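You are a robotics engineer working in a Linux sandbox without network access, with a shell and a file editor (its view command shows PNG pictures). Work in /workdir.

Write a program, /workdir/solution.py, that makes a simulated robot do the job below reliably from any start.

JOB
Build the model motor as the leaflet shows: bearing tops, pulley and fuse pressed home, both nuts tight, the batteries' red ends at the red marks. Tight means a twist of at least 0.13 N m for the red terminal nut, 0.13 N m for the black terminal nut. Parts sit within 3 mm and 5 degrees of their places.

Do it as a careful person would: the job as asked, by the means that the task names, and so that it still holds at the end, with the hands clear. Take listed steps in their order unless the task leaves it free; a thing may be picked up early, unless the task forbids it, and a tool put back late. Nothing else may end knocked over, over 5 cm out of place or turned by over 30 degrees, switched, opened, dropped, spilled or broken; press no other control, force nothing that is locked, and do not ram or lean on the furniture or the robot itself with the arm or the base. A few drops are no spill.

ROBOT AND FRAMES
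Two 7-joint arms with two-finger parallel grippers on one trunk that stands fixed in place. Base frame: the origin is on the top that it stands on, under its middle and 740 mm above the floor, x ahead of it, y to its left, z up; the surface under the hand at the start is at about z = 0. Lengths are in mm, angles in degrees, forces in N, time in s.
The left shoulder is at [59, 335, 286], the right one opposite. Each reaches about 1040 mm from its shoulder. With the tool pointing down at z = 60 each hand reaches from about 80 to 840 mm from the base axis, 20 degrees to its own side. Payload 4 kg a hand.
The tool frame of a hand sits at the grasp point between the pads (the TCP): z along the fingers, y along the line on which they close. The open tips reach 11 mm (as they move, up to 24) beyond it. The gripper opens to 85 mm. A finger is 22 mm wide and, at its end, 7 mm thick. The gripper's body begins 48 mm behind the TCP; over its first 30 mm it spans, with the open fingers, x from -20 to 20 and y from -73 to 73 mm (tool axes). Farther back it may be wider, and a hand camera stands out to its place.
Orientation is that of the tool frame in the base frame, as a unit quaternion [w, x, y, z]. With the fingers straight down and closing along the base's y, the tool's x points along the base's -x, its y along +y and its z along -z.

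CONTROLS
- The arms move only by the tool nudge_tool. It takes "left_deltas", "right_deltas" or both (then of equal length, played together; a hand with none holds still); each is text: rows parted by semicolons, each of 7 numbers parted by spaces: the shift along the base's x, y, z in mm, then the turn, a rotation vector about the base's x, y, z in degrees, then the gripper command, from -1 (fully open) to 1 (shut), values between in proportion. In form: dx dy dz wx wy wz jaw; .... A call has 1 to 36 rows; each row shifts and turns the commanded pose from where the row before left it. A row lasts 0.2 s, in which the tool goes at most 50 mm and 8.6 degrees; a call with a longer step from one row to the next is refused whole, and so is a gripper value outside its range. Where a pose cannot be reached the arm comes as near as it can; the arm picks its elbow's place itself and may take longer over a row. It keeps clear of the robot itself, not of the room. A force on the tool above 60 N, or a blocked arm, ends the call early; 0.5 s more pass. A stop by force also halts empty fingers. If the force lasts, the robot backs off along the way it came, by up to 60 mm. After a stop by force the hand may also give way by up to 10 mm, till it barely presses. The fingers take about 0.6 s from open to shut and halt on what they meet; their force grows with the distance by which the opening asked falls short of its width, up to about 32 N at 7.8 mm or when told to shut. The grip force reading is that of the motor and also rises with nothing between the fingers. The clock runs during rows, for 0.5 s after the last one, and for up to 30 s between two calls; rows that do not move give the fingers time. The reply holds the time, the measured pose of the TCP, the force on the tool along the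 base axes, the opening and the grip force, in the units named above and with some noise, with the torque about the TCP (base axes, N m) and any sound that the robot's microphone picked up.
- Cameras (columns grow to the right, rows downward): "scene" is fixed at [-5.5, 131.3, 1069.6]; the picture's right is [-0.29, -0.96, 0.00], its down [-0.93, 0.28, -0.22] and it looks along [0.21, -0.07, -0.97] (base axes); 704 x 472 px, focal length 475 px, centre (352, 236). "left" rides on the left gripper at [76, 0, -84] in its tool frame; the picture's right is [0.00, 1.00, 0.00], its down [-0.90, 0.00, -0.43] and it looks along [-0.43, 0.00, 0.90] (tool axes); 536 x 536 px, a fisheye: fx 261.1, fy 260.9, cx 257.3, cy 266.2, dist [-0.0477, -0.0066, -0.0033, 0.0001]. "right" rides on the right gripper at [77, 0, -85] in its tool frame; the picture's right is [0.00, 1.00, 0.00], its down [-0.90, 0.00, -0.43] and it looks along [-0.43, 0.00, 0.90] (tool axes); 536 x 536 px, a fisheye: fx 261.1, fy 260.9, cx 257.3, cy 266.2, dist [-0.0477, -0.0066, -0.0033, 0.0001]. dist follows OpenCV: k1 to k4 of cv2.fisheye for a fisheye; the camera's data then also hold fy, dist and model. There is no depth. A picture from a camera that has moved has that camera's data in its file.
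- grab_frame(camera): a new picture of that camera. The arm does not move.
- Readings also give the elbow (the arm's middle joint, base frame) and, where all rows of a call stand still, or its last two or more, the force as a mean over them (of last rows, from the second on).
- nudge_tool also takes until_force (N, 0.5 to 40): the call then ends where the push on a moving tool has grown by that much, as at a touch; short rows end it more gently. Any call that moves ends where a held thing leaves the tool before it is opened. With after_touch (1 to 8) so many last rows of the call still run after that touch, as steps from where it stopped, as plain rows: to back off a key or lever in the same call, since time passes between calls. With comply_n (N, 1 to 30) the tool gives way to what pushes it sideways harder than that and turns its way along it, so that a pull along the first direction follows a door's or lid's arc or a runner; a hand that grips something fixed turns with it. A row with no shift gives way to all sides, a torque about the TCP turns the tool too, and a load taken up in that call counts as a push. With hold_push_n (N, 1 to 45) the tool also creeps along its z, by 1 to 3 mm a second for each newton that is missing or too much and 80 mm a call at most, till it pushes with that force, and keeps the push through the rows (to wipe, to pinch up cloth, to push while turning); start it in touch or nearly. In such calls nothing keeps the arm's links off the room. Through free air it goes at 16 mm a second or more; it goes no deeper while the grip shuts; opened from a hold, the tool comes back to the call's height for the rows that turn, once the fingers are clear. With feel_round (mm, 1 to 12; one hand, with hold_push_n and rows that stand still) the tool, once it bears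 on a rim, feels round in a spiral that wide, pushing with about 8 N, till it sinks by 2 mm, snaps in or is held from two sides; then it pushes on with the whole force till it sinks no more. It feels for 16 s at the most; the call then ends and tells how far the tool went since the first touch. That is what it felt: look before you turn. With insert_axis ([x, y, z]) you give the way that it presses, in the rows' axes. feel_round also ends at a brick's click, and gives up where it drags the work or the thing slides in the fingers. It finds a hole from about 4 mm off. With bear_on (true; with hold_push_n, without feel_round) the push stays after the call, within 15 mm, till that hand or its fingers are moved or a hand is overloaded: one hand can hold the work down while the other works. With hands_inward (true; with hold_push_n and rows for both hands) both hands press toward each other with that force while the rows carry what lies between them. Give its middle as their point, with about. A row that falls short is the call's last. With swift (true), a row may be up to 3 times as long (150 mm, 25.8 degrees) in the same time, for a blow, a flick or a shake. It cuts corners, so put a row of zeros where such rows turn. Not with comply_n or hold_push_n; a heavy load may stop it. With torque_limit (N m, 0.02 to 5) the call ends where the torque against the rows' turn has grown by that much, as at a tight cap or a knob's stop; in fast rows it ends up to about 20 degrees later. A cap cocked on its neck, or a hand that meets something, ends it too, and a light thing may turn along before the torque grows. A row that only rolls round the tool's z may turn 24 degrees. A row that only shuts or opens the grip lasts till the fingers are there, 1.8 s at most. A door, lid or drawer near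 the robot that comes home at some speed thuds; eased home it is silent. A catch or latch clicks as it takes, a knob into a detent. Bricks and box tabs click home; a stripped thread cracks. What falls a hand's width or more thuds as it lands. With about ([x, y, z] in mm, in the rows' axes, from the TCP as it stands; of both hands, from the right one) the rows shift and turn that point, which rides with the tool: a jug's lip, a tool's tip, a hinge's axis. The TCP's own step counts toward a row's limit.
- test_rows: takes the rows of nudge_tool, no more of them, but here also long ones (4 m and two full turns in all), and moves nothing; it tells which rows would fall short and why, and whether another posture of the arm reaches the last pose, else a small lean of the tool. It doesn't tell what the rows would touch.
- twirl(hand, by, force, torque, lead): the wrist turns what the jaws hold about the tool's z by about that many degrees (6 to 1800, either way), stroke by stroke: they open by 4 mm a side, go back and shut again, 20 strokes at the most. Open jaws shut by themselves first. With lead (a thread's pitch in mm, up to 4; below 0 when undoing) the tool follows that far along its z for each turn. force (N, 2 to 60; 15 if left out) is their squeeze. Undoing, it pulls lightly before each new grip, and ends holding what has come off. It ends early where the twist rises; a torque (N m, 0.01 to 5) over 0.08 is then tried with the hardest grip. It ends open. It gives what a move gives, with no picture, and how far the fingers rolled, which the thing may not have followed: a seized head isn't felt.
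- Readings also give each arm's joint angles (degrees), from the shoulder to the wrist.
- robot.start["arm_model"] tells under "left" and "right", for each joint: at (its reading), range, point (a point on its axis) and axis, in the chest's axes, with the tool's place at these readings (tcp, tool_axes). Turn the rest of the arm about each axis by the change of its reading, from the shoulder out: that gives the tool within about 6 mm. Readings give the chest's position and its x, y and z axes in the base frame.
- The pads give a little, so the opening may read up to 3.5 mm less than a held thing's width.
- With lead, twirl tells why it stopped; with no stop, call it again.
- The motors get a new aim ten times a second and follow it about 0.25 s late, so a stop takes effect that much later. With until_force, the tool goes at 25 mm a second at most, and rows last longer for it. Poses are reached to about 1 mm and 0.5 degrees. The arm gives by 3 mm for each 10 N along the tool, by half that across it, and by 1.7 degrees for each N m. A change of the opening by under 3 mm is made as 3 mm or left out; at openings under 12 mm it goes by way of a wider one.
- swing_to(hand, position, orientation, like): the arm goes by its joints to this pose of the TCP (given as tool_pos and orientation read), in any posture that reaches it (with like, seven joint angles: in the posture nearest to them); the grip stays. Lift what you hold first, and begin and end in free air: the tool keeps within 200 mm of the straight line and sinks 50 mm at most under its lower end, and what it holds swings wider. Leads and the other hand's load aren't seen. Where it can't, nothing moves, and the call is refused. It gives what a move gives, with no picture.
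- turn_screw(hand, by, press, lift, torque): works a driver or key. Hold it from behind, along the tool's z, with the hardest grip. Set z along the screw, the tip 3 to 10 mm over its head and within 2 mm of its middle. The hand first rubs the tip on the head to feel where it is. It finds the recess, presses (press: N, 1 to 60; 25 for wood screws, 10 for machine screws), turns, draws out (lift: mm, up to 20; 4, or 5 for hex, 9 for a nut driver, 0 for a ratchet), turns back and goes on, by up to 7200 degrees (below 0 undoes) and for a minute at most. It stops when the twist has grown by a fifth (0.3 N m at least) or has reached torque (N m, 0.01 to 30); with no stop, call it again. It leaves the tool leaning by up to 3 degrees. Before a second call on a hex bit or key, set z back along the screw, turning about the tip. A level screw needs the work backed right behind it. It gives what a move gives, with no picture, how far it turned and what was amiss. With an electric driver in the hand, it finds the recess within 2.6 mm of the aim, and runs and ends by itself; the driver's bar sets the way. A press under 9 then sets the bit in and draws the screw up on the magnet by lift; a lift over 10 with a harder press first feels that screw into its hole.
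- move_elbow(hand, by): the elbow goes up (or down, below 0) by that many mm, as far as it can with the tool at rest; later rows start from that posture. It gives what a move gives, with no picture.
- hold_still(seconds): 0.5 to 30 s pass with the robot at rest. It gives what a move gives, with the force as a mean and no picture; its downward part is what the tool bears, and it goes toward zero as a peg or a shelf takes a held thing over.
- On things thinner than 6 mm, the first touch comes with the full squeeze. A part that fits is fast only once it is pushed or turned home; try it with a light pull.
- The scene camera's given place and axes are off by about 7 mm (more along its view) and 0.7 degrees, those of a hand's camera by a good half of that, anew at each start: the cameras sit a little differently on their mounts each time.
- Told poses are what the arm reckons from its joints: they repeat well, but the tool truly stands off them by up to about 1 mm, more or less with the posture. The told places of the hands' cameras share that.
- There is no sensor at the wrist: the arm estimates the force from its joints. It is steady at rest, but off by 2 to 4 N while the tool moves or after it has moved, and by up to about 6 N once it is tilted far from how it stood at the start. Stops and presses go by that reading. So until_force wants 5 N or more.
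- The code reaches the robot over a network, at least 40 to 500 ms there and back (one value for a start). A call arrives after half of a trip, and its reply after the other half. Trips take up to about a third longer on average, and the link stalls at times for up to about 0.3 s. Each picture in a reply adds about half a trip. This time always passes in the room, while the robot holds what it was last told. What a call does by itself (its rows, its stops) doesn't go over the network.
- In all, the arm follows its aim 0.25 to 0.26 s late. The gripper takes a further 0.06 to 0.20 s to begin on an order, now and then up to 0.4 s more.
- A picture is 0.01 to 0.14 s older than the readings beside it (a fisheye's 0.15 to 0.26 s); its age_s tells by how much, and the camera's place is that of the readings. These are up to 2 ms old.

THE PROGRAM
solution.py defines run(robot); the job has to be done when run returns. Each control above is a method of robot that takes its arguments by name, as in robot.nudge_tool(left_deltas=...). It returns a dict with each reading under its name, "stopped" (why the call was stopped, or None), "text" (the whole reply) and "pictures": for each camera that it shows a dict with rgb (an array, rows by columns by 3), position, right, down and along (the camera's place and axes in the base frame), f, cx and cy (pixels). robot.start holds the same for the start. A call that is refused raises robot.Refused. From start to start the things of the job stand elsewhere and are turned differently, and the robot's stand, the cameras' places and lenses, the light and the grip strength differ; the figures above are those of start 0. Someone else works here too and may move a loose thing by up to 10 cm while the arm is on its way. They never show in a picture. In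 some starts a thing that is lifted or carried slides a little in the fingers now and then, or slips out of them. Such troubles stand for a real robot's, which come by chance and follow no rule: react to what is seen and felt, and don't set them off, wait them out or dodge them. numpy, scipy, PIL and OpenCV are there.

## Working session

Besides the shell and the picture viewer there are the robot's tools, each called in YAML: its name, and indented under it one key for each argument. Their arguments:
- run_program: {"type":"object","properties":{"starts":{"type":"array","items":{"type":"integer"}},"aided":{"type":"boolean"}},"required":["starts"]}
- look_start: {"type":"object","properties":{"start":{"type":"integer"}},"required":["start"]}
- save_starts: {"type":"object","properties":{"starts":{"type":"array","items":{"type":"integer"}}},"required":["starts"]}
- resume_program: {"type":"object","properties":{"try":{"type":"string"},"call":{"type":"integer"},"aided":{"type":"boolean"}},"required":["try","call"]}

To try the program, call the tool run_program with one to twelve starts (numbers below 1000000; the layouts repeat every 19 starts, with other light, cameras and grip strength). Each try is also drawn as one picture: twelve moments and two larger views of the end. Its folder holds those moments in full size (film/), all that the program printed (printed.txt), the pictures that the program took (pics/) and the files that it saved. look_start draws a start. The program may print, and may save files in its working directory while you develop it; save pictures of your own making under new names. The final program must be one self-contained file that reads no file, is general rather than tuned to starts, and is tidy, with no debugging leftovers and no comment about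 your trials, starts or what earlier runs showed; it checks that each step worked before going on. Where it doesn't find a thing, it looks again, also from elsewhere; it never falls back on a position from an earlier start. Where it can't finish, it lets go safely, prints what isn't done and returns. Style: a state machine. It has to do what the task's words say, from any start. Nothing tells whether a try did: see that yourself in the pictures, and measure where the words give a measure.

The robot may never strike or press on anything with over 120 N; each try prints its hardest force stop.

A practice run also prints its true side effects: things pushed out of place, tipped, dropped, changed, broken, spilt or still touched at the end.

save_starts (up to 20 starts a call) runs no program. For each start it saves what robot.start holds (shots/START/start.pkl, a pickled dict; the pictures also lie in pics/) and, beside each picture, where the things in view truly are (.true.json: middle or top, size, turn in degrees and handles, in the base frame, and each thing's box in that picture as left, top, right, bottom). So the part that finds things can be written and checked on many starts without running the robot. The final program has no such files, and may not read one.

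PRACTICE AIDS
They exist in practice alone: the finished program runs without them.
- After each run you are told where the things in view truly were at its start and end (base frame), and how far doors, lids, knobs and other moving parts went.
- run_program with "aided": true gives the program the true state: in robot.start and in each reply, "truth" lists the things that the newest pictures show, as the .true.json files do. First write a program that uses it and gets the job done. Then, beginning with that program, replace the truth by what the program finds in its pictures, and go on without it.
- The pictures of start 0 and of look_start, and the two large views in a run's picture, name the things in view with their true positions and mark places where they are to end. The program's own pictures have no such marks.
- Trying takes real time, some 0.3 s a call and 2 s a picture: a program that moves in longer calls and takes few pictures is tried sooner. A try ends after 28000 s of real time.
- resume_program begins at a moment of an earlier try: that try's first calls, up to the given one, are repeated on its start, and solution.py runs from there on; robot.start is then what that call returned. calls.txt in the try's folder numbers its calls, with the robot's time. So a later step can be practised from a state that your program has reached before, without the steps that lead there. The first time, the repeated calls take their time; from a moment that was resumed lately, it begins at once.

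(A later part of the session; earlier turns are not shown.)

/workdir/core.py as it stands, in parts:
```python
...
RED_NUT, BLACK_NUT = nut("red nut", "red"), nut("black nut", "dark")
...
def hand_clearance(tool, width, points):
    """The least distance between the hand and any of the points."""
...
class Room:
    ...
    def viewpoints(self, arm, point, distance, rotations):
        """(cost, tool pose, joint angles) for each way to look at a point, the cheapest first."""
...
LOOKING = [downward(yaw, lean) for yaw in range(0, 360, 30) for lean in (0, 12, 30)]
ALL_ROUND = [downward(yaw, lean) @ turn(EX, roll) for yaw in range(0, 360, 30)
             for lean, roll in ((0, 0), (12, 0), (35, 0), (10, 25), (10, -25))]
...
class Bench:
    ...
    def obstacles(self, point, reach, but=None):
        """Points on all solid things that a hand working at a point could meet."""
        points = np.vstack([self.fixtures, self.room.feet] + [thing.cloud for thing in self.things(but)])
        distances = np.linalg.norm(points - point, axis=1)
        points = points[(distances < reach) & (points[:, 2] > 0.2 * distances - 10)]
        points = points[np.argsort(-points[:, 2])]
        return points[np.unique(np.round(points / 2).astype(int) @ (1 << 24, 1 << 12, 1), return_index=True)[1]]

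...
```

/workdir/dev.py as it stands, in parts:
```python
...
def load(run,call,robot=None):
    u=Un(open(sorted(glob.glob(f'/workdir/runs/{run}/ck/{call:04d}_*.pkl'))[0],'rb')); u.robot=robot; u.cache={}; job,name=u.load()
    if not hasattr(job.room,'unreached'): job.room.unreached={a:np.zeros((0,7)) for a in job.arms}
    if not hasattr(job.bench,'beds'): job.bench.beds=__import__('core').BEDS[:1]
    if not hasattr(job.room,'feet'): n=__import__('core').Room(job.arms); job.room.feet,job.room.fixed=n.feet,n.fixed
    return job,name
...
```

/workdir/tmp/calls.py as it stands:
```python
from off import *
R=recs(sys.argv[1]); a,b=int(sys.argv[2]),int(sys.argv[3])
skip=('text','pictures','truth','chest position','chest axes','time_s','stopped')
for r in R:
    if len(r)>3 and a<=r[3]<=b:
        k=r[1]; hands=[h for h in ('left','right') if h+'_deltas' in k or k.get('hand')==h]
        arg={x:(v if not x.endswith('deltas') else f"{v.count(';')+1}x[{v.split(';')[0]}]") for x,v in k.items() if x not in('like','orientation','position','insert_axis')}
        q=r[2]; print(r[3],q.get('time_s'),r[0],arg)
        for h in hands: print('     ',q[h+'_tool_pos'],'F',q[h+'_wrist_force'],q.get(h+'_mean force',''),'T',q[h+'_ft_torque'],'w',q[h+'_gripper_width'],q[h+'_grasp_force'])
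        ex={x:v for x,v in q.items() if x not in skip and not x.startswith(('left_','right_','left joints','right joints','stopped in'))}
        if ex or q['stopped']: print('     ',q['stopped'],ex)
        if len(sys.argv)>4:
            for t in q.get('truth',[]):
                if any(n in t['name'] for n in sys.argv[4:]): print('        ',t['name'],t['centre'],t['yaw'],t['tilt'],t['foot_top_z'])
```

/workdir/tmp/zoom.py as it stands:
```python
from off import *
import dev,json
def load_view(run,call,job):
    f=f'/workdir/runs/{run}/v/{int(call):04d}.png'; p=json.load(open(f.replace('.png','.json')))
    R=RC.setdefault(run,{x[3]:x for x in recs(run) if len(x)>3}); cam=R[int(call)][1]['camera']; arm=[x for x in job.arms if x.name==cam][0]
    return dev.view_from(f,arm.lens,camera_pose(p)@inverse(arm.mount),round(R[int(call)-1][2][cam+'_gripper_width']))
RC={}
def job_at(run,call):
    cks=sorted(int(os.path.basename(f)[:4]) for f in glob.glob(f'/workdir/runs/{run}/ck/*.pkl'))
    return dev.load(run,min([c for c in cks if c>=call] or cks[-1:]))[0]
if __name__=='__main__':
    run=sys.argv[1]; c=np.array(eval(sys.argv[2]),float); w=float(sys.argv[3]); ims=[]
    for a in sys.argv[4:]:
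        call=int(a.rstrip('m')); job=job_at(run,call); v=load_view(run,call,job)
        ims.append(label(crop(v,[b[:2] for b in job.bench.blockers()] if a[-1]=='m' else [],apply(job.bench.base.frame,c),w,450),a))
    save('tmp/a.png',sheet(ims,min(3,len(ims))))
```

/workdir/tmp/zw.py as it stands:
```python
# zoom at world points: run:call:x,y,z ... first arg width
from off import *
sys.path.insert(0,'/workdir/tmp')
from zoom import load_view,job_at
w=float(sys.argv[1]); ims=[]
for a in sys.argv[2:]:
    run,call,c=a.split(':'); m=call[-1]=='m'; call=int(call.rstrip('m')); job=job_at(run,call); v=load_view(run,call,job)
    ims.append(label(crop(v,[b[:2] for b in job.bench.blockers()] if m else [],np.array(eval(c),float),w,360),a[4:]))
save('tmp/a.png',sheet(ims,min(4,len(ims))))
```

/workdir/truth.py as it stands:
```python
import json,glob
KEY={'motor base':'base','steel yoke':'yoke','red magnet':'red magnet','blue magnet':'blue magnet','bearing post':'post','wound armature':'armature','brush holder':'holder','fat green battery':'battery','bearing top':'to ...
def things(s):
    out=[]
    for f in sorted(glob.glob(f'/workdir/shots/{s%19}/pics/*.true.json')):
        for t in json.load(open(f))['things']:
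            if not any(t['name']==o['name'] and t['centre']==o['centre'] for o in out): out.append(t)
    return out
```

```bash
cd /workdir; ./sl 055_start156 'black nut' | head -30 | cut -c1-200; ./py tmp/calls.py 055_start156 672 689 | cut -c1-330; echo; ./sl 055_start173 'black nut' | head -40 | cut -c1-200
```

```text
661 check red nut [(0.7, 0.2), (0.7, 0.7), (0.7, 0.6), (0.65, 1.6), (0.69, 2.0), (0.68, 1.2), (0.71, 1.5)] [-0.1 -0.2 -0. ]
661 colour 208 0.99 0.7
670 refind (0.77, ([ 138.5, -333.3, 8.3]), ([2.8, 6.3]), -1.1)
670 plan right 5.52 18.6 33 [52, 37] [-17.1 0. 26.9] STAGE
678 refind (0.65, ([ 140.6, -333.2, 10.4]), ([1.5, 1.9]), 1.0)
678 == pick black nut
682 closed 19.3 18.6 [-0.5 -0.6 0.3]
684 grasp 0.25 [-0.38 0.07 -0. ]
686 TROUBLE the fingers did not close on the part
687 TROUBLE no camera can be brought there
687 TROUBLE no camera can be brought there
687 TROUBLE no camera can be brought there
687 TROUBLE no camera can be brought there
687 TROUBLE no camera can be brought there
687 TROUBLE no camera can be brought there
687 TROUBLE no camera can be brought there
687 TROUBLE no camera can be brought there
687 TROUBLE no camera can be brought there
687 == finish black nut
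672 1811.5 nudge_tool {'left_deltas': '2x[0.000 0.000 22.858 0.000 0.000 0.000 -1.000]'}
      [145.7, -333.4, 146.7] F [-0.5, -0.7, -1.0]  T [0.25, -0.3, -0.2] w 84.8 0.0
673 1815.1 swing_to {'hand': 'left'}
      [516.8, 72.6, 331.3] F [-2.3, -0.2, 0.4]  T [-0.06, -0.52, -0.13] w 84.8 0.1
674 1819.0 swing_to {'hand': 'left'}
      [325.2, 470.2, 330.1] F [-2.2, 0.6, 0.9]  T [-0.01, -0.51, -0.06] w 84.8 0.1
675 1826.7 swing_to {'hand': 'right'}
      [194.7, -334.1, 143.2] F [0.4, 0.7, -2.3]  T [0.26, 0.03, 0.08] w 60.5 0.1
676 1828.5 nudge_tool {'right_deltas': '4x[0.024 -0.026 -22.357 0.050 0.008 -0.001 -0.412]'}
      [194.2, -334.1, 52.9] F [-0.1, 0.2, -1.8]  T [0.19, 0.06, 0.1] w 60.5 0.0
677 1830.0 hold_still {'seconds': 0.5}
678 None grab_frame {'camera': 'right'}
      None {'taken': ''}
679 1833.0 nudge_tool {'right_deltas': '1x[0.000 0.000 0.000 0.000 0.000 0.000 0.233]'}
      [194.4, -334.1, 53.4] F [-0.2, -0.1, -1.9] [-0.26, -0.11, -1.88] T [0.21, 0.06, 0.07] w 32.5 0.1
680 1834.2 nudge_tool {'right_deltas': '1x[-11.364 0.136 -8.725 -0.414 0.141 -0.010 0.233]'}
      [183.3, -333.4, 45.1] F [1.6, 0.4, -2.1]  T [0.26, 0.23, 0.01] w 32.5 0.1
681 1837.2 nudge_tool {'right_deltas': '10x[-2.406 -0.016 -1.869 0.014 -0.048 0.010 0.233]', 'until_force': 6.0}
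      [159.4, -334.2, 25.9] F [0.9, 0.7, -1.3]  T [0.22, 0.1, 0.05] w 32.5 0.1
682 1838.7 nudge_tool {'right_deltas': '1x[0.000 0.000 0.000 0.000 0.000 0.000 1.000]'}
      [159.3, -334.2, 25.8] F [0.9, 0.7, -1.2] [0.85, 0.69, -1.2] T [0.23, 0.09, 0.05] w 19.3 31.5
683 1840.3 hold_still {'seconds': 0.5}
684 None grab_frame {'camera': 'right'}
      None {'taken': ''}
685 1842.4 nudge_tool {'right_deltas': '1x[0.000 0.000 0.000 0.000 0.000 0.000 0.233]'}
      [159.3, -334.2, 25.8] F [0.9, 0.7, -1.2] [0.85, 0.69, -1.26] T [0.23, 0.1, 0.06] w 32.8 0.0
686 1844.7 nudge_tool {'right_deltas': '6x[5.946 -0.093 4.570 0.000 0.000 0.000 0.233]'}
      [195.4, -334.7, 53.6] F [-1.0, 0.1, -3.2]  T [0.03, 0.12, -0.02] w 33.3 0.1
687 1846.5 nudge_tool {'right_deltas': '4x[0.000 0.000 22.373 0.000 0.000 0.000 0.233]'}
      [194.8, -334.6, 143.5] F [0.3, -0.3, -1.1]  T [0.23, 0.01, -0.05] w 32.8 0.1
688 1855.2 swing_to {'hand': 'right'}
      [325.4, -469.8, 330.0] F [0.5, 0.7, -2.1]  T [0.02, -0.07, 0.05] w 33.3 0.0

632 check red nut [(0.79, 0.3), (0.81, 0.9), (0.81, 0.8), (0.75, 1.2), (0.79, 1.7), (0.82, 1.1), (0.79, 1.3)] [-0.1 -0.3 -0.1]
632 colour 208 0.99 0.79
644 refind (0.79, ([ 44.9, -228. , 7.4]), ([0.6, 0.6]), 0.1)
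644 plan left 2.33 18.6 33 [15, 15] [ 1. 0. 28.8] STAGE
651 refind (0.53, ([ 44.9, -228. , 7.4]), ([0.1, 0.3]), 0.1)
651 == pick black nut
655 closed 0.0 18.6 [1. 0.4 0.1]
657 TROUBLE the fingers did not close on the part
670 refind (0.0, ([ 43.4, -227.6, 7.1]), ([1.6, 0.1]), -0.1)
670 TROUBLE the part is not where it was
687 search 2.5 [('black nut', 0.83, ([ 122., -282., 8.]))]
687 TROUBLE no camera can be brought there
688 TROUBLE no camera can be brought there
688 TROUBLE no camera can be brought there
688 TROUBLE no camera can be brought there
688 TROUBLE no camera can be brought there
688 TROUBLE no camera can be brought there
688 TROUBLE no camera can be brought there
688 TROUBLE no camera can be brought there
688 == finish black nut
```

```bash
cd /workdir && cat src/h_room.py
```

```text
# ---------------------------------------------------------------------------
# Finding postures and ways that keep clear of the room
# ---------------------------------------------------------------------------

SWIVELS = np.array([0, 20, -20, 40, -40, 65, -65])
TRAVEL_HEIGHT, OWN_SPACE = 120.0, 570.0
LEAFLET_HALF, LEAFLET_LEAN = 210.0, 24.0
MAST = [(-0.2 * z, 0, z, 27) for z in range(110, 700, 45)]
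SIGHT = turn(EY, -12) @ EZ


class Room:
    """The large obstacles: the table, the leaflet, the camera mast and the arms themselves."""

    def __init__(self, arms):
        self.arms = arms
        self.leaflet, self.leaflet_half = pose((445, 0, 0), turn(EY, LEAFLET_LEAN)), 1000.0
        self.sides, self.back = [-OWN_SPACE, OWN_SPACE], 620.0
        shoulders = [arm.kinematics.shoulder for arm in arms]
        self.fixed = np.array(MAST + [(x, y, z, 50) for x, y, _ in shoulders for z in range(105, 300, 35)])
        pedestals = Shape([Cylinder(2, (0, 105), 57, "white", shoulder) for shoulder in shoulders], 5)
        self.feet = np.vstack([MAST_FOOT.cloud, pedestals.cloud])
        self.unreached = {arm: np.zeros((0, 7)) for arm in arms}

    def measure(self, views):
        """Find the table's edges and the leaflet's foot in the pictures."""
        grid = Grid((80, -1000), (760, 1000), 4)
        table, weights = grid.mosaic(views, 0, lambda v: v.likeness("table"))
        plain = cv2.morphologyEx(((table > 0.6) & (weights > 1e-3)).astype(np.uint8), cv2.MORPH_OPEN, np.ones((3, 3)))
        ys, xs = grid.places[0, plain.sum(0) > 12, 1], grid.places[plain.sum(1) > 12, 0, 0]
        if len(xs) and len(ys):
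            self.sides = [min(ys[0] + 15, -OWN_SPACE), max(ys[-1] - 15, OWN_SPACE)]
            self.back = max(xs[-1] - 15, self.back)
        paper = grid.mosaic(views, 0, lambda v: v.likeness("cream"))[0] - table
        best, kernel = 0.6, Grid((-80, -260), (80, 260), grid.cell)
        for yaw in range(-12, 13):
            across, along, _ = np.moveaxis(kernel.points(0) @ turn(EZ, yaw), 2, 0)
            sheet = (across > 0) & (across < 20) & (np.abs(along) < LEAFLET_HALF)
            around = (np.abs(across) < 20) & (np.abs(along) < LEAFLET_HALF + 30) & ~sheet
            match = cv2.filter2D(paper, -1, sheet / sheet.sum() - around / around.sum())
            match[(grid.places[..., 0] < 400) | (grid.places[..., 0] > self.back - 60)] = 0
            if match.max() > best:
                best, foot = match.max(), grid.points(0).reshape(-1, 3)[match.argmax()]
                self.leaflet = pose(foot, turn(EZ, yaw) @ turn(EY, LEAFLET_LEAN))
                self.leaflet_half = LEAFLET_HALF + 15

    def leeway(self, points):
        """How far points are from the leaflet and the walls."""
        local = apply(inverse(self.leaflet), points)
        leaflet = np.maximum(-local[..., 0], np.abs(local[..., 1]) - self.leaflet_half)
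        walls_apart = np.minimum(points[..., 1] - self.sides[0], self.sides[1] - points[..., 1])
        return np.minimum(np.minimum(leaflet, walls_apart), self.back - points[..., 0])

    def other(self, arm):
        return self.arms[1 - self.arms.index(arm)]

    @lru_cache(None)
    def parked(self, arm):
        """Tool pose and joint angles of an arm that waits at its side."""
        out = OWN_SPACE - 100 - abs(arm.kinematics.shoulder[1])
        place = arm.kinematics.shoulder * (1, 1, 0) + (np.sqrt(300 ** 2 - out ** 2), out * arm.side, 330)
        tool = pose(place, downward(180))
        return tool, arm.kinematics.postures(tool, 0)[0]

    def clearance(self, arm, joints, other_joints=None):
        """For each row of joint angles, the least distance to the large obstacles."""
        other = self.other(arm)
        centres, radii = arm.spheres(joints)
        theirs, their_radii = other.spheres(self.parked(other)[1] if other_joints is None else other_joints)
        least = np.minimum((self.leeway(centres) - radii).min(1), (centres[:, 13:, 2] - radii[13:] - 40).min(1))
        for mine, balls in ((slice(None, -5), self.fixed), (slice(13, -5), np.array([(25, 0, 75, 55)])),
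                            (slice(None), np.column_stack([theirs[0], their_radii]))):
            distances = cdist(centres[:, mine].reshape(-1, 3), balls[:, :3]) - balls[:, 3]
            least = np.minimum(least, (distances.min(1).reshape(len(centres), -1) - radii[mine]).min(1))
        return least

    def strain(self, arm, joints, other_joints=None):
        """A cost for postures near a joint's limit or an obstacle, with a straight elbow or wrist, with
        the wrist bent back and aside, behind the mast, or like one to which no way was found; inf if unusable."""
        slack = arm.kinematics.slack(joints).min(1)
        clear = self.clearance(arm, joints, other_joints)
        cost = (2 * np.maximum(1 - slack / 15, 0) + np.maximum(1 - clear / 40, 0) * 2
                + np.maximum(1 - np.abs(joints[:, [1, 5]]).max(1) / 25, 0)
                + np.maximum(1 - np.abs(joints[:, 5]) / 15, 0) * 0.7 + np.maximum(1 - joints[:, 3] / 45, 0) * 4
                + (joints[:, 5] < 10) * np.maximum(np.abs(joints[:, 4]) - 50, 0) / 25
                + np.maximum(joints[:, 0] - 105, 0) / 10
                + 4 * (cdist(joints, self.unreached[arm], "chebyshev") < 30).sum(1))
        return np.where((slack > 3) & (clear > 6), cost, np.inf)

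    def raised(self, arm, tool):
        return shifted(tool, EZ * max(TRAVEL_HEIGHT - arm.lowest(tool), 0))

    def postures(self, arm, tools, other_joints=None):
        """For each tool pose the best joint angles and their cost; the way up from it counts too."""
        highs = np.repeat([self.raised(arm, tool) for tool in tools], len(SWIVELS), 0)
        swivels = np.tile(SWIVELS, len(tools))
        joints = arm.kinematics.postures(np.repeat(tools, len(SWIVELS), 0), swivels)
        cost = np.full(len(joints), np.inf)
        good = np.flatnonzero(np.isfinite(joints).all(1))
        if len(good):
            cost[good] = self.strain(arm, joints[good], other_joints) + np.abs(swivels[good]) / 90
            good = np.flatnonzero(np.isfinite(cost))
        if len(good):
            high, error = arm.kinematics.follow(joints[good], highs[good], 4)
            cost[good] += np.where(error < 1, 0.3 * self.strain(arm, high, other_joints), np.inf)
        best = cost.reshape(len(tools), -1).argmin(1) + np.arange(len(tools)) * len(SWIVELS)
        return joints[best], cost[best]

    def can_back(self, arm, joints, tool, distance):
        """Whether the arm, in about this posture, reaches a pose and one further back along the fingers."""
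        joints, error = arm.kinematics.follow([joints, joints], [tool, backed(tool, distance)], 4)
        return error.max() < 1 and np.isfinite(self.strain(arm, joints)).all()

    def swing_is_clear(self, arm, start, end):
        path = np.linspace(start, end, 25)
        tools = arm.kinematics.forward(path)[0]
        places = tools[:, :3, 3]
        clear = self.clearance(arm, path, self.other(arm).joints)
        at_ends = clear[[0, -1]].min()
        return (min(arm.lowest(tool) for tool in tools) > TRAVEL_HEIGHT - 15
                and clear.min() > min(18, at_ends - 0.3 * abs(at_ends) - 1)
                and places[:, 2].min() > places[[0, -1], 2].min() - 40
                and np.linalg.norm(places - np.linspace(places[0], places[-1], 25), axis=1).max() < 180)

    def ways(self, arm, start, end):
        """Chains of postures that lead from start to end, the shorter ones first."""
        yield [end]
        if start[5] < 0:
            for lift in (10, 0, 18, 25, 35):
                yield [start + (0, -lift, 0, 0, 0, 22 - start[5], 0), end]
        tools = arm.kinematics.forward([start, end])[0]
        middle = arm.kinematics.forward((start + end) / 2)[0][0]
        places = [middle[:3, 3], tools[:, :3, 3].mean(0), *tools[:, :3, 3],
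                  arm.kinematics.shoulder + (280, -60 * arm.side, -80)]
        for rise, place, rotation in itertools.product((40, 120, 220), places, (middle, tools[0], tools[1])):
            via, cost = self.postures(arm, [pose(place + EZ * rise, rotation[:3, :3])], self.other(arm).joints)
            if np.isfinite(cost[0]):
                yield [via[0], end]
        chance, folded = np.random.default_rng(0), np.array([0, -1, 0, 1, 0, 0, 0])
        for spread in np.linspace(5, 40, 400):
            vias = np.linspace(start, end, 6)[[1, 4]] + spread * (chance.normal(size=(2, 7)) + folded)
            if (self.strain(arm, vias, self.other(arm).joints) < 1.5).all():
                yield [*vias, end]

    def swing(self, arm, joints):
        """Swing from where the arm is in free air to a posture in free air; failing that, from nearer home."""
        for _ in range(3):
            start = arm.joints
            clear = (way for way in self.ways(arm, start, joints)
                     if all(self.swing_is_clear(arm, a, b) for a, b in zip([arm.joints] + way, way)))
            for way in itertools.islice(clear, 5):
                with suppress(Refusal):
                    for via in way:
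                        arm.swing(arm.kinematics.forward(via)[0][0], via)
                    return
            if np.abs(arm.joints - start).max() > 5 or not self.draw_back(arm):
                break
        self.unreached[arm] = np.vstack([self.unreached[arm], joints])
        raise Refusal(f"there is no free way for the {arm.name} arm")

    def draw_back(self, arm):
        """Slide a raised hand a little way toward its parking place; tells whether there was room to."""
        way = self.parked(arm)[0][:3, 3] - arm.tool[:3, 3]
        tool = self.raised(arm, shifted(arm.tool, 60 * unit(way) + 20 * EZ))
        joints, error = arm.kinematics.follow(arm.joints, tool, 5)
        free = error[0] < 1 and np.isfinite(self.strain(arm, joints, self.other(arm).joints)[0])
        trace('draw back', free)
        if free:
            arm.slide(tool)
        return free

    def rise(self, arm):
        """Lift a hand to the travel height; where its joints give out, the tool is turned more upright."""
        if any(hand_clearance(shifted(arm.tool, z * EZ), round(arm.width), MAST_FOOT.cloud) < 0 for z in (25, 50, 75)):
            arm.slide(backed(arm.tool, 45))
        for share in (0, 0.4, 1):
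            with suppress(Overreach):
                if arm.lowest(arm.tool) < TRAVEL_HEIGHT - 2:
                    arm.slide(self.raised(arm, uprighted(arm.tool, share)))
                return
        raise Trouble(f"the {arm.name} hand cannot be lifted")

    def is_parked(self, arm):
        return gap(arm.tool, self.parked(arm)[0])[0] < 10

    def park(self, arm):
        if not self.is_parked(arm):
            self.rise(arm)
            self.swing(arm, self.parked(arm)[1])

    def travel(self, arm, tool, joints, alone=True):
        """Up, across and down to a tool pose, with the other arm out of the way."""
        if alone:
            self.park(self.other(arm))
        self.rise(arm)
        self.swing(arm, arm.kinematics.follow(joints, self.raised(arm, tool), 5)[0][0])
        if arm.lowest(tool) < TRAVEL_HEIGHT - 2:
            arm.slide(tool)

    def viewpoints(self, arm, point, distance, rotations):
        """(cost, tool pose, joint angles) for each way to look at a point, the cheapest first."""
        tools = [pose(point - rotation @ (distance * SIGHT + arm.mount[:3, 3]), rotation) for rotation in rotations]
        joints, costs = self.postures(arm, tools)
        found = [(cost + np.abs(q - arm.joints).max() / 150 + slope(-tool[:3, :3] @ SIGHT) / 20, tool, q)
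                 for cost, tool, q in zip(costs, tools, joints) if np.isfinite(cost)]
        return sorted(found, key=lambda entry: entry[0])
```

```bash
cd /workdir && cat > tmp/n156.py <<'E'
from off import *
import dev
for run,call in (('055_start156',661),('055_start156',687),('055_start173',688)):
    job,name=dev.load(run,call); b=job.bench; room=job.room
    part=[p for p in b.loose if p.kind is BLACK_NUT][0]; point=part.middle; print(run,name,np.round(point))
    ob=b.obstacles(point,400)
    for rots,nm,d in ((LOOKING,'LOOKING',170),(LOOKING,'LOOKING',220),(ALL_ROUND,'ALL',170)):
      for arm in job.arms:
        vp=room.viewpoints(arm,point,d,rots)
        print(' ',nm,d,arm.name,len(vp),[(round(c,1),round(hand_clearance(t,85,ob))) for c,t,q in vp][:12])
E
./py tmp/n156.py; ./py tmp/calls.py 055_start156 662 671 | cut -c1-200
```

```text
055_start156 choose [ 141. -334.    9.]
  LOOKING 170 left 1 [(np.float64(6.3), 16)]
  LOOKING 170 right 1 [(np.float64(6.5), 15)]
  LOOKING 220 left 3 [(np.float64(3.0), 42), (np.float64(4.1), 27), (np.float64(7.8), 48)]
  LOOKING 220 right 5 [(np.float64(3.1), 49), (np.float64(3.6), 44), (np.float64(3.8), 42), (np.float64(5.2), 30), (np.float64(5.7), 27)]
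  ALL 170 left 6 [(np.float64(3.8), 14), (np.float64(3.9), 28), (np.float64(4.2), -1), (np.float64(4.7), 6), (np.float64(4.8), 8), (np.float64(7.0), 20)]
  ALL 170 right 7 [(np.float64(5.3), 20), (np.float64(5.3), 7), (np.float64(5.7), 6), (np.float64(6.0), 10), (np.float64(6.1), 0), (np.float64(6.2), 8), (np.float64(6.7), -1)]
055_start156 take_stock [ 140. -333.    9.]
  LOOKING 170 left 1 [(np.float64(6.4), 14)]
  LOOKING 170 right 1 [(np.float64(7.8), 14)]
  LOOKING 220 left 3 [(np.float64(3.3), 42), (np.float64(4.5), 26), (np.float64(7.7), 48)]
  LOOKING 220 right 5 [(np.float64(4.0), 48), (np.float64(4.6), 43), (np.float64(4.7), 42), (np.float64(6.2), 29), (np.float64(6.4), 27)]
  ALL 170 left 5 [(np.float64(3.7), 27), (np.float64(4.2), 13), (np.float64(5.0), 5), (np.float64(5.1), 7), (np.float64(7.0), 19)]
  ALL 170 right 6 [(np.float64(5.9), 5), (np.float64(6.3), 19), (np.float64(6.6), -1), (np.float64(6.9), 4), (np.float64(7.0), 9), (np.float64(7.2), 7)]
055_start173 take_stock [ 122. -282.    8.]
  LOOKING 170 left 1 [(np.float64(4.3), 13)]
  LOOKING 170 right 0 []
  LOOKING 220 left 4 [(np.float64(2.3), 46), (np.float64(2.4), 43), (np.float64(3.2), 38), (np.float64(3.8), 31)]
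  LOOKING 220 right 5 [(np.float64(3.3), 46), (np.float64(3.8), 43), (np.float64(4.3), 38), (np.float64(5.4), 31), (np.float64(6.1), 21)]
  ALL 170 left 9 [(np.float64(3.5), 14), (np.float64(3.7), 7), (np.float64(3.9), 20), (np.float64(3.9), 3), (np.float64(4.2), 16), (np.float64(4.3), 1), (np.float64(4.4), 10), (np.float64(4.5), 10), (np.float64(4.6), 31)]
  ALL 170 right 5 [(np.float64(5.7), 17), (np.float64(5.8), 3), (np.float64(6.0), 7), (np.float64(6.3), 10), (np.float64(6.6), 1)]
662 1777.3 swing_to {'hand': 'left'}
      [145.2, -333.4, 145.4] F [-1.8, -0.7, 0.8]  T [0.15, -0.52, -0.39] w 84.8 0.0
663 1778.8 nudge_tool {'left_deltas': '2x[0.208 0.083 -22.575 -0.096 0.046 0.085 -1.000]'}
      [145.9, -332.5, 101.1] F [-1.8, -2.2, 0.5]  T [0.43, -0.31, -0.34] w 84.8 0.1
664 1780.3 hold_still {'seconds': 0.5}
665 None grab_frame {'camera': 'left'}
      None {'taken': ''}
666 1782.5 nudge_tool {'left_deltas': '2x[0.000 0.000 22.566 0.000 0.000 0.000 -1.000]'}
      [145.8, -333.3, 146.2] F [-2.2, 0.0, -1.0]  T [-0.01, -0.45, -0.19] w 84.8 0.1
667 1783.7 swing_to {'hand': 'left'}
      [145.7, -333.3, 145.4] F [-1.8, -0.8, -0.7]  T [0.2, -0.25, -0.13] w 84.8 0.2
668 1785.2 nudge_tool {'left_deltas': '2x[-0.042 0.033 -22.575 0.085 0.046 0.096 -1.000]'}
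      [145.3, -333.3, 99.5] F [-2.0, -1.7, 0.8]  T [0.3, -0.45, -0.28] w 84.8 0.1
669 1786.7 hold_still {'seconds': 0.5}
670 None grab_frame {'camera': 'left'}
      None {'taken': ''}
671 1809.9 nudge_tool {'right_deltas': '1x[0.000 0.000 0.000 0.000 0.000 0.000 -0.412]'}
      [325.8, -470.2, 330.2] F [1.4, 0.7, -1.6] [1.36, 0.71, -1.62] T [0.11, 0.19, 0.04] w 60.5 0.1
```

```bash
cd /workdir && ./sl 055_start149 'blue magnet' | head -90 | cut -c1-200; ls runs/055_start149/v | tr '\n' ' ' | sed 's/[0-9]*.json //g'
```

```text
191 check red magnet [(0.74, 1.3), (0.76, 1.4), (0.66, 5.1), (0.66, 3.1), (0.65, 4.3)] [ 0.3 0.8 -0. ]
191 colour 228 0.99 0.74
196 refind (0.88, ([474.2, 234.9, 19.1]), ([2.1, 1.1]), 3.7)
196 plan left 0.88 10.0 24 [2, 0] [-0. 0. 45.1] 
202 refind (0.86, ([473.9, 235. , 19.9]), ([1.2, 1.3]), 4.8)
202 == pick blue magnet
206 closed 10.0 10.0 [-0.3 0.7 -0.1]
208 grasp 0.75 [ 0.09 -0.29 0.01]
210 HEARD thud
210 TROUBLE the left arm was stopped in row 4 (left hand): the held thing left the tool; the commanded pose is now the measured one
225 search 2.5 [('blue magnet', 0.82, ([518., 211., 5.]))]
240 refind (0.8, ([518.3, 210.8, 5.5]), ([1.1, 2.7]), 0.2)
240 plan left 4.28 34.0 48 [0, 0] [ 0. -21.1 17.6] STAGE
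246 refind (0.81, ([518.2, 210.7, 5.4]), ([0.4, 1.1]), -0.1)
246 == pick blue magnet
249 touched [ 0.4 -0.4 -4.8] 2.21 7.61
250 TROUBLE a finger met something on its way down
266 refind (0.78, ([518.4, 210.7, 5. ]), ([0.3, 1.9]), -0.7)
266 plan left 5.74 34.0 48 [0, 0] [ 0. -20.3 -6.2] STAGE
272 refind (0.78, ([518.4, 210.7, 5. ]), ([0.5, 1.9]), -0.7)
272 == pick blue magnet
275 touched [ 0.2 -0.8 -6.1] 1.67 7.92
276 TROUBLE a finger met something on its way down
292 refind (0.8, ([518.4, 210.5, 4.6]), ([0.3, 1.8]), -1.1)
292 TROUBLE there is no way to take the part
299 refind (0.81, ([519.6, 209.4, 4.1]), ([2.4, 3.1]), -1.7)
299 plan left 4.77 34.0 48 [0, 0] [ 0. -21.1 20.3] STAGE
307 refind (0.53, ([518.9, 208.8, 1.7]), ([3.2, 3.2]), -4.4)
307 == pick blue magnet
310 touched [-0.2 0.1 -9. ] -1.97 7.65
311 TROUBLE a finger met something on its way down
327 refind (0.79, ([518.3, 210.8, 5.1]), ([4.2, 2.8]), -0.9)
327 plan left 5.74 34.0 48 [0, 0] [ 0. -20.3 36.2] STAGE
333 refind (0.79, ([518.3, 210.7, 5.4]), ([0.8, 2.4]), -0.6)
333 == pick blue magnet
336 touched [-0.2 -1.2 -3.7] 4.15 5.49
338 closed 0.0 34.0 [-0.8 1.2 -8.5]
341 TROUBLE the fingers did not close on the part
357 refind (0.79, ([514.2, 212. , 5.3]), ([5.9, 6. ]), -0.3)
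357 plan left 3.39 34.0 48 [0, 0] [ 0. -20.3 36.2] STAGE
363 refind (0.8, ([514.2, 212.1, 4.6]), ([0.2, 2.5]), -1.2)
363 == pick blue magnet
367 closed 36.7 34.0 [-0.4 -1.5 -2.5]
370 TROUBLE the fingers did not close on the part
386 refind (0.79, ([515.5, 213.3, 5.7]), ([2. , 6.4]), -0.0)
386 TROUBLE there is no way to take the part
391 refind (0.8, ([515.6, 213.4, 3.7]), ([1. , 1.6]), -1.9)
391 plan left 3.56 34.0 48 [0, 0] [ 0. -20.3 36.2] STAGE
397 refind (0.83, ([515.4, 213.5, 4.8]), ([0.2, 2.1]), -1.0)
397 == pick blue magnet
401 closed 37.2 34.0 [ 0.2 -2. -2.2]
404 TROUBLE the fingers did not close on the part
410 refind (0.83, ([517.1, 215.6, 4.2]), ([3.1, 9.4]), -1.4)
410 plan left 4.89 34.0 48 [0, 0] [ 0. 20.3 9.7] STAGE
416 refind (0.83, ([517.1, 215.6, 5. ]), ([0.1, 0.7]), -0.3)
416 == pick blue magnet
419 touched [-0.1 0.9 -6. ] 1.81 7.81
420 TROUBLE a finger met something on its way down
420 == finish blue magnet
0004.png 0007.png 0010.png 0013.png 0016.png 0021.png 0025.png 0030.png 0035.png 0040.png 0045.png 0051.png 0056.png 0061.png 0066.png 0072.png 0077.png 0082.png 0087.png 0092.png 0097.png 0102.png 0109.png 0114.png 0120.png 0126.png 0131.png 0134.png 0145.png 0150.png 0155.png 0162.png 0168.png 0173.png 0176.png 0180.png 0188.png 0191.png 0196.png 0202.png 0208.png 0215.png 0220.png 0225.png 0230.png 0235.png 0240.png 0246.png 0256.png 0261.png 0266.png 0272.png 0282.png 0287.png 0292.png 0299.png 0307.png 0317.png 0322.png 0327.png 0333.png 0347.png 0352.png 0357.png 0363.png 0376.png 0381.png 0386.png 0391.png 0397.png 0410.png 0416.png 
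```

```bash
cd /workdir && ./py tmp/zw.py 200 055_start149:225:518,211,5 055_start149:235:518,211,5 055_start149:240:518,211,5 055_start149:246:518,211,5 055_start149:272:518,211,5 055_start149:333:518,211,5 055_start149:363:518,211,5 055_start149:416:518,211,5
```

```text
(no output)
```

View /workdir/tmp/a.png

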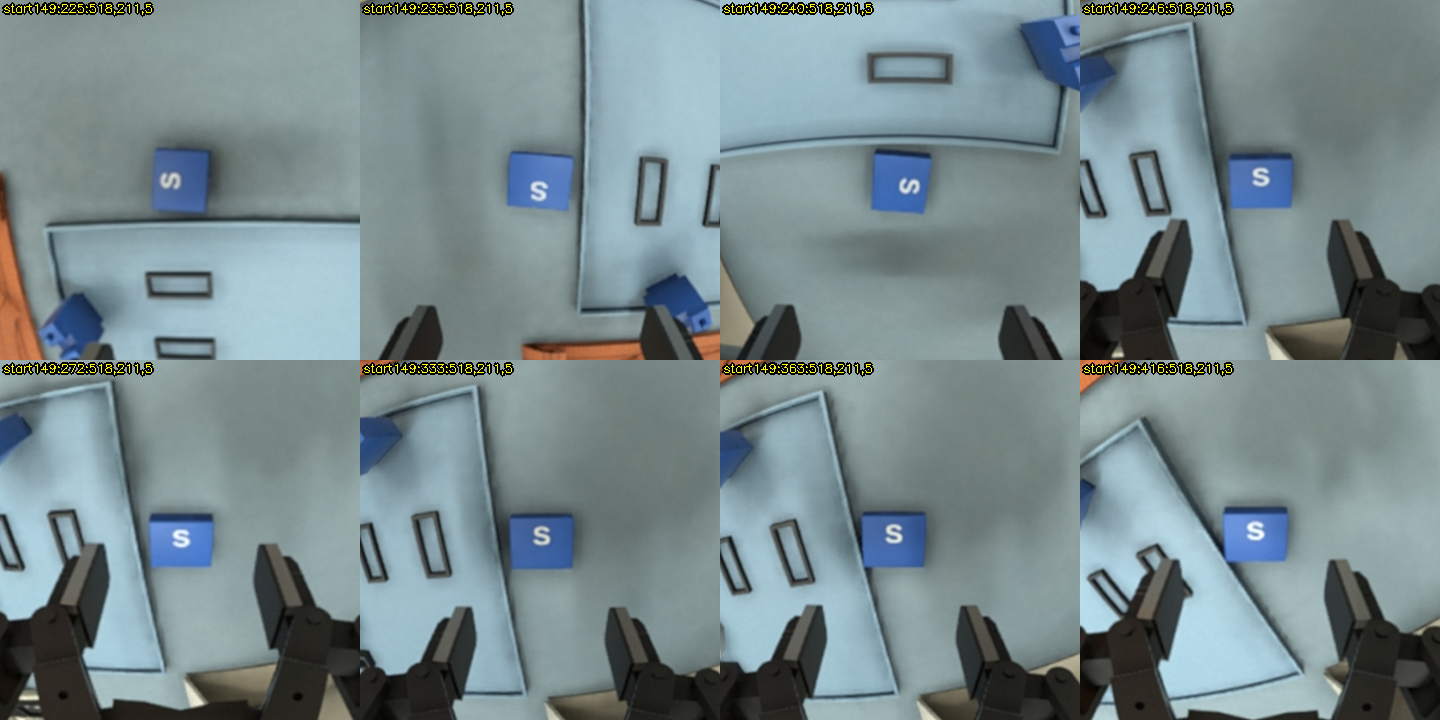

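```bash
cd /workdir && grep -H -E "felt|pushed" runs/055_start*/log.txt | cut -c6-150; ./sl 055_start147 'fuse' "search .*\[\]" | head -120 | cut -c1-200
```

```text
055_start147/log.txt:[788 1668s] felt (0, 0) -1.0 [-0.6  0.1]
055_start147/log.txt:[790 1675s] pushed (0, 0) [-0.72 -0.1  -4.47] []
055_start147/log.txt:[3208 6286s] felt (0, 0) 4.2 [ 0.5 -0.2]
055_start147/log.txt:[3210 6294s] pushed (0, 0) [ 0.24 -0.73 -4.18] ['snap']
055_start150/log.txt:[1105 1945s] felt (0, 0) 6.6 [-0.1  0.1]
055_start150/log.txt:[1110 1951s] felt (0, 1.5) 8.2 [0.3 2. ]
055_start150/log.txt:[1115 1958s] felt (0, -1.5) 5.3 [-0.2 -1.3]
055_start150/log.txt:[1117 1963s] pushed (0, -1.5) [-0.04 -2.28 -4.6 ] ['snap']
055_start152/log.txt:[953 1931s] felt (0, 0) 5.1 [ 0.5 -0.8]
055_start152/log.txt:[958 1939s] felt (0, 1.5) 2.6 [-0.1  0.8]
055_start152/log.txt:[960 1944s] pushed (0, 1.5) [ 0.29  0.42 -1.18] ['snap']
055_start157/log.txt:[980 1974s] felt (0, 0) 4.4 [-0.5  0. ]
055_start157/log.txt:[982 1980s] pushed (0, 0) [-0.51 -2.38  0.4 ] []
055_start157/log.txt:[1029 2034s] felt (0, 0) 5.5 [ 0.  -0.4]
055_start157/log.txt:[1035 2042s] felt (0, 1.5) 8.4 [-0.5  1.8]
055_start157/log.txt:[1040 2049s] felt (0, -1.5) 8.7 [-0.3 -2.3]
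055_start157/log.txt:[1045 2056s] felt (0, 0) 4.8 [-0.2  0.3]
055_start157/log.txt:[1047 2062s] pushed (0, 0) [-0.41 -1.55 -2.9 ] ['snap']
055_start158/log.txt:[891 1689s] felt (0, 0) 4.3 [0.7 1. ]
055_start158/log.txt:[893 1693s] pushed (0, 0) [ 0.79  0.86 -1.02] ['snap']
055_start159/log.txt:[826 1637s] felt (0, 0) 4.4 [-0.7 -0.2]
055_start159/log.txt:[828 1643s] pushed (0, 0) [-0.47 -0.76 -2.99] ['snap']
055_start172/log.txt:[881 1975s] felt (0, 0) 7.5 [-0.2 -0.8]
055_start172/log.txt:[886 1984s] felt (0, 1.5) 6.0 [0.3 1.6]
055_start172/log.txt:[888 1991s] pushed (0, 1.5) [0.17 1.13 0.23] ['snap']
723 check black nut [(0.64, 0.1), (0.66, 0.7), (0.66, 0.6), (0.72, 2.6), (0.61, 1.7), (0.65, 1.7), (0.63, 1.2)] [ 0. -0. -0.]
723 colour 208 0.78 0.64
727 refind (0.83, ([312.1, 337.2, 8.9]), ([1.7, 7.6]), 5.7)
727 plan left 4.65 18.8 33 [60, 30] [ 0. 19.5 21.8] STAGE
734 refind (0.83, ([312.1, 337.4, 8.8]), ([1.1, 6.2]), 4.6)
734 == pick fuse
738 touched [-1.2 0.3 0.6] 7.99 4.90
740 closed 19.2 18.8 [-0.4 0.4 0.2]
742 grasp 0.62 [-0.61 0.5 -0.01]
743 == set_down fuse
748 hold 0.74 0.46 0.13 0.16 -0.3
750 set 0.42
758 refind (0.81, ([ 119.1, -111.5, 4.8]), ([19.9, 90.1]), 1.7)
758 plan left 5.81 18.8 33 [53, 38] [ 0. -21.3 21.1] 
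765 refind (0.92, ([ 119. , -111.3, 3.6]), ([0.6, 0.7]), 0.5)
765 == pick fuse
769 touched [-1.5 0. 0.4] 6.17 -0.15
771 closed 18.9 18.8 [-0.6 0.1 -0.3]
773 grasp 0.73 [-0.38 -0. 0.01]
779 hold 0.63 0.14 0.13 -0.1
783 hold 0.65 0.48 0.29 -0.1
784 lined [ 0.7 -0.35 -0.67]
788 felt (0, 0) -1.0 [-0.6 0.1]
790 pushed (0, 0) [-0.72 -0.1 -4.47] []
792 TROUBLE the part would not go in
793 == set_down fuse
796 hold 0.06 0.05 0.09 5.4
799 set -2.36
808 refind (0.37, ([ 135.7, -114.1, 9.5]), ([ 5.8, 178.9]), -0.0)
808 TROUBLE the part is not where it was
858 search 2.5 [('fuse', 0.47, ([ 338., -499., 9.]))]
858 search 16.0 [('fuse', 0.47, ([ 338., -499., 9.]))]
870 search 2.5 [('fuse', 0.47, ([ 338., -499., 9.]))]
870 search 16.0 [('fuse', 0.47, ([ 338., -499., 9.]))]
881 search 2.5 [('fuse', 0.46, ([ 225., -479., 4.]))]
881 search 16.0 [('fuse', 0.46, ([ 225., -479., 4.]))]
881 search 2.5 [('fuse', 0.47, ([ 338., -499., 9.]))]
881 search 16.0 [('fuse', 0.47, ([ 338., -499., 9.]))]
891 search 2.5 [('fuse', 0.37, ([ 224., -479., 2.]))]
891 search 16.0 [('fuse', 0.37, ([ 224., -479., 2.]))]
891 search 2.5 [('fuse', 0.47, ([ 338., -499., 9.]))]
891 search 16.0 [('fuse', 0.47, ([ 338., -499., 9.]))]
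901 search 2.5 [('fuse', 0.45, ([ 226., -479., 5.]))]
901 search 16.0 [('fuse', 0.45, ([ 226., -479., 5.]))]
901 search 2.5 [('fuse', 0.47, ([ 338., -499., 9.]))]
901 search 16.0 [('fuse', 0.47, ([ 338., -499., 9.]))]
911 search 2.5 [('fuse', 0.39, ([ 224., -479., 2.]))]
911 search 16.0 [('fuse', 0.39, ([ 224., -479., 2.]))]
911 search 2.5 [('fuse', 0.47, ([ 338., -499., 9.]))]
911 search 16.0 [('fuse', 0.47, ([ 338., -499., 9.]))]
922 search 2.5 [('fuse', 0.45, ([ 226., -479., 4.]))]
922 search 16.0 [('fuse', 0.45, ([ 226., -479., 4.]))]
922 search 2.5 [('fuse', 0.47, ([ 338., -499., 9.]))]
922 search 16.0 [('fuse', 0.47, ([ 338., -499., 9.]))]
932 search 2.5 [('fuse', 0.4, ([ 224., -479., 3.]))]
932 search 16.0 [('fuse', 0.4, ([ 224., -479., 3.]))]
932 search 2.5 [('fuse', 0.47, ([ 338., -499., 9.]))]
932 search 16.0 [('fuse', 0.47, ([ 338., -499., 9.]))]
942 search 2.5 [('fuse', 0.46, ([ 225., -478., 4.]))]
942 search 16.0 [('fuse', 0.46, ([ 225., -478., 4.]))]
942 search 2.5 [('fuse', 0.47, ([ 338., -499., 9.]))]
942 search 16.0 [('fuse', 0.47, ([ 338., -499., 9.]))]
952 search 2.5 [('fuse', 0.38, ([ 226., -480., 5.]))]
952 search 16.0 [('fuse', 0.38, ([ 226., -480., 5.]))]
952 search 2.5 [('fuse', 0.47, ([ 338., -499., 9.]))]
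952 search 16.0 [('fuse', 0.47, ([ 338., -499., 9.]))]
962 search 2.5 [('fuse', 0.45, ([ 226., -479., 5.]))]
962 search 16.0 [('fuse', 0.45, ([ 226., -479., 5.]))]
962 search 2.5 [('fuse', 0.47, ([ 338., -499., 9.]))]
962 search 16.0 [('fuse', 0.47, ([ 338., -499., 9.]))]
973 search 2.5 [('fuse', 0.41, ([ 224., -479., 2.]))]
973 search 16.0 [('fuse', 0.41, ([ 224., -479., 2.]))]
973 search 2.5 [('fuse', 0.47, ([ 338., -499., 9.]))]
973 search 16.0 [('fuse', 0.47, ([ 338., -499., 9.]))]
983 search 2.5 [('fuse', 0.45, ([ 226., -479., 5.]))]
983 search 16.0 [('fuse', 0.45, ([ 226., -479., 5.]))]
983 search 2.5 [('fuse', 0.47, ([ 338., -499., 9.]))]
983 search 16.0 [('fuse', 0.47, ([ 338., -499., 9.]))]
993 search 2.5 [('fuse', 0.39, ([ 225., -479., 3.]))]
993 search 16.0 [('fuse', 0.39, ([ 225., -479., 3.]))]
993 search 2.5 [('fuse', 0.47, ([ 338., -499., 9.]))]
993 search 16.0 [('fuse', 0.47, ([ 338., -499., 9.]))]
1003 search 2.5 [('fuse', 0.45, ([ 226., -479., 4.]))]
1003 search 16.0 [('fuse', 0.45, ([ 226., -479., 4.]))]
1003 search 2.5 [('fuse', 0.47, ([ 338., -499., 9.]))]
1003 search 16.0 [('fuse', 0.47, ([ 338., -499., 9.]))]
1013 search 2.5 [('fuse', 0.39, ([ 225., -479., 3.]))]
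1013 search 16.0 [('fuse', 0.39, ([ 225., -479., 3.]))]
1013 search 2.5 [('fuse', 0.47, ([ 338., -499., 9.]))]
1013 search 16.0 [('fuse', 0.47, ([ 338., -499., 9.]))]
1024 search 2.5 [('fuse', 0.45, ([ 225., -479., 4.]))]
1024 search 16.0 [('fuse', 0.45, ([ 225., -479., 4.]))]
1024 search 2.5 [('fuse', 0.47, ([ 338., -499., 9.]))]
1024 search 16.0 [('fuse', 0.47, ([ 338., -499., 9.]))]
1034 search 2.5 [('fuse', 0.37, ([ 224., -479., 2.]))]
1034 search 16.0 [('fuse', 0.37, ([ 224., -479., 2.]))]
1034 search 2.5 [('fuse', 0.47, ([ 338., -499., 9.]))]
1034 search 16.0 [('fuse', 0.47, ([ 338., -499., 9.]))]
1045 search 2.5 [('fuse', 0.45, ([ 226., -479., 5.]))]
1045 search 16.0 [('fuse', 0.45, ([ 226., -479., 5.]))]
1045 search 2.5 [('fuse', 0.47, ([ 338., -499., 9.]))]
1045 search 16.0 [('fuse', 0.47, ([ 338., -499., 9.]))]
1055 search 2.5 [('fuse', 0.47, ([ 338., -499., 9.]))]
1055 search 16.0 [('fuse', 0.47, ([ 338., -499., 9.]))]
1065 search 2.5 [('fuse', 0.45, ([ 226., -479., 5.]))]
1065 search 16.0 [('fuse', 0.45, ([ 226., -479., 5.]))]
1065 search 2.5 [('fuse', 0.47, ([ 338., -499., 9.]))]
1065 search 16.0 [('fuse', 0.47, ([ 338., -499., 9.]))]
1075 search 2.5 [('fuse', 0.39, ([ 224., -479., 2.]))]
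1075 search 16.0 [('fuse', 0.39, ([ 224., -479., 2.]))]
1075 search 2.5 [('fuse', 0.47, ([ 338., -499., 9.]))]
1075 search 16.0 [('fuse', 0.47, ([ 338., -499., 9.]))]
1085 search 2.5 [('fuse', 0.45, ([ 225., -479., 4.]))]
1085 search 16.0 [('fuse', 0.45, ([ 225., -479., 4.]))]
1085 search 2.5 [('fuse', 0.47, ([ 338., -499., 9.]))]
1085 search 16.0 [('fuse', 0.47, ([ 338., -499., 9.]))]
1095 search 2.5 [('fuse', 0.35, ([ 223., -478., 1.]))]
1095 search 16.0 [('fuse', 0.35, ([ 223., -478., 1.]))]
1095 search 2.5 [('fuse', 0.47, ([ 338., -499., 9.]))]
1095 search 16.0 [('fuse', 0.47, ([ 338., -499., 9.]))]
```

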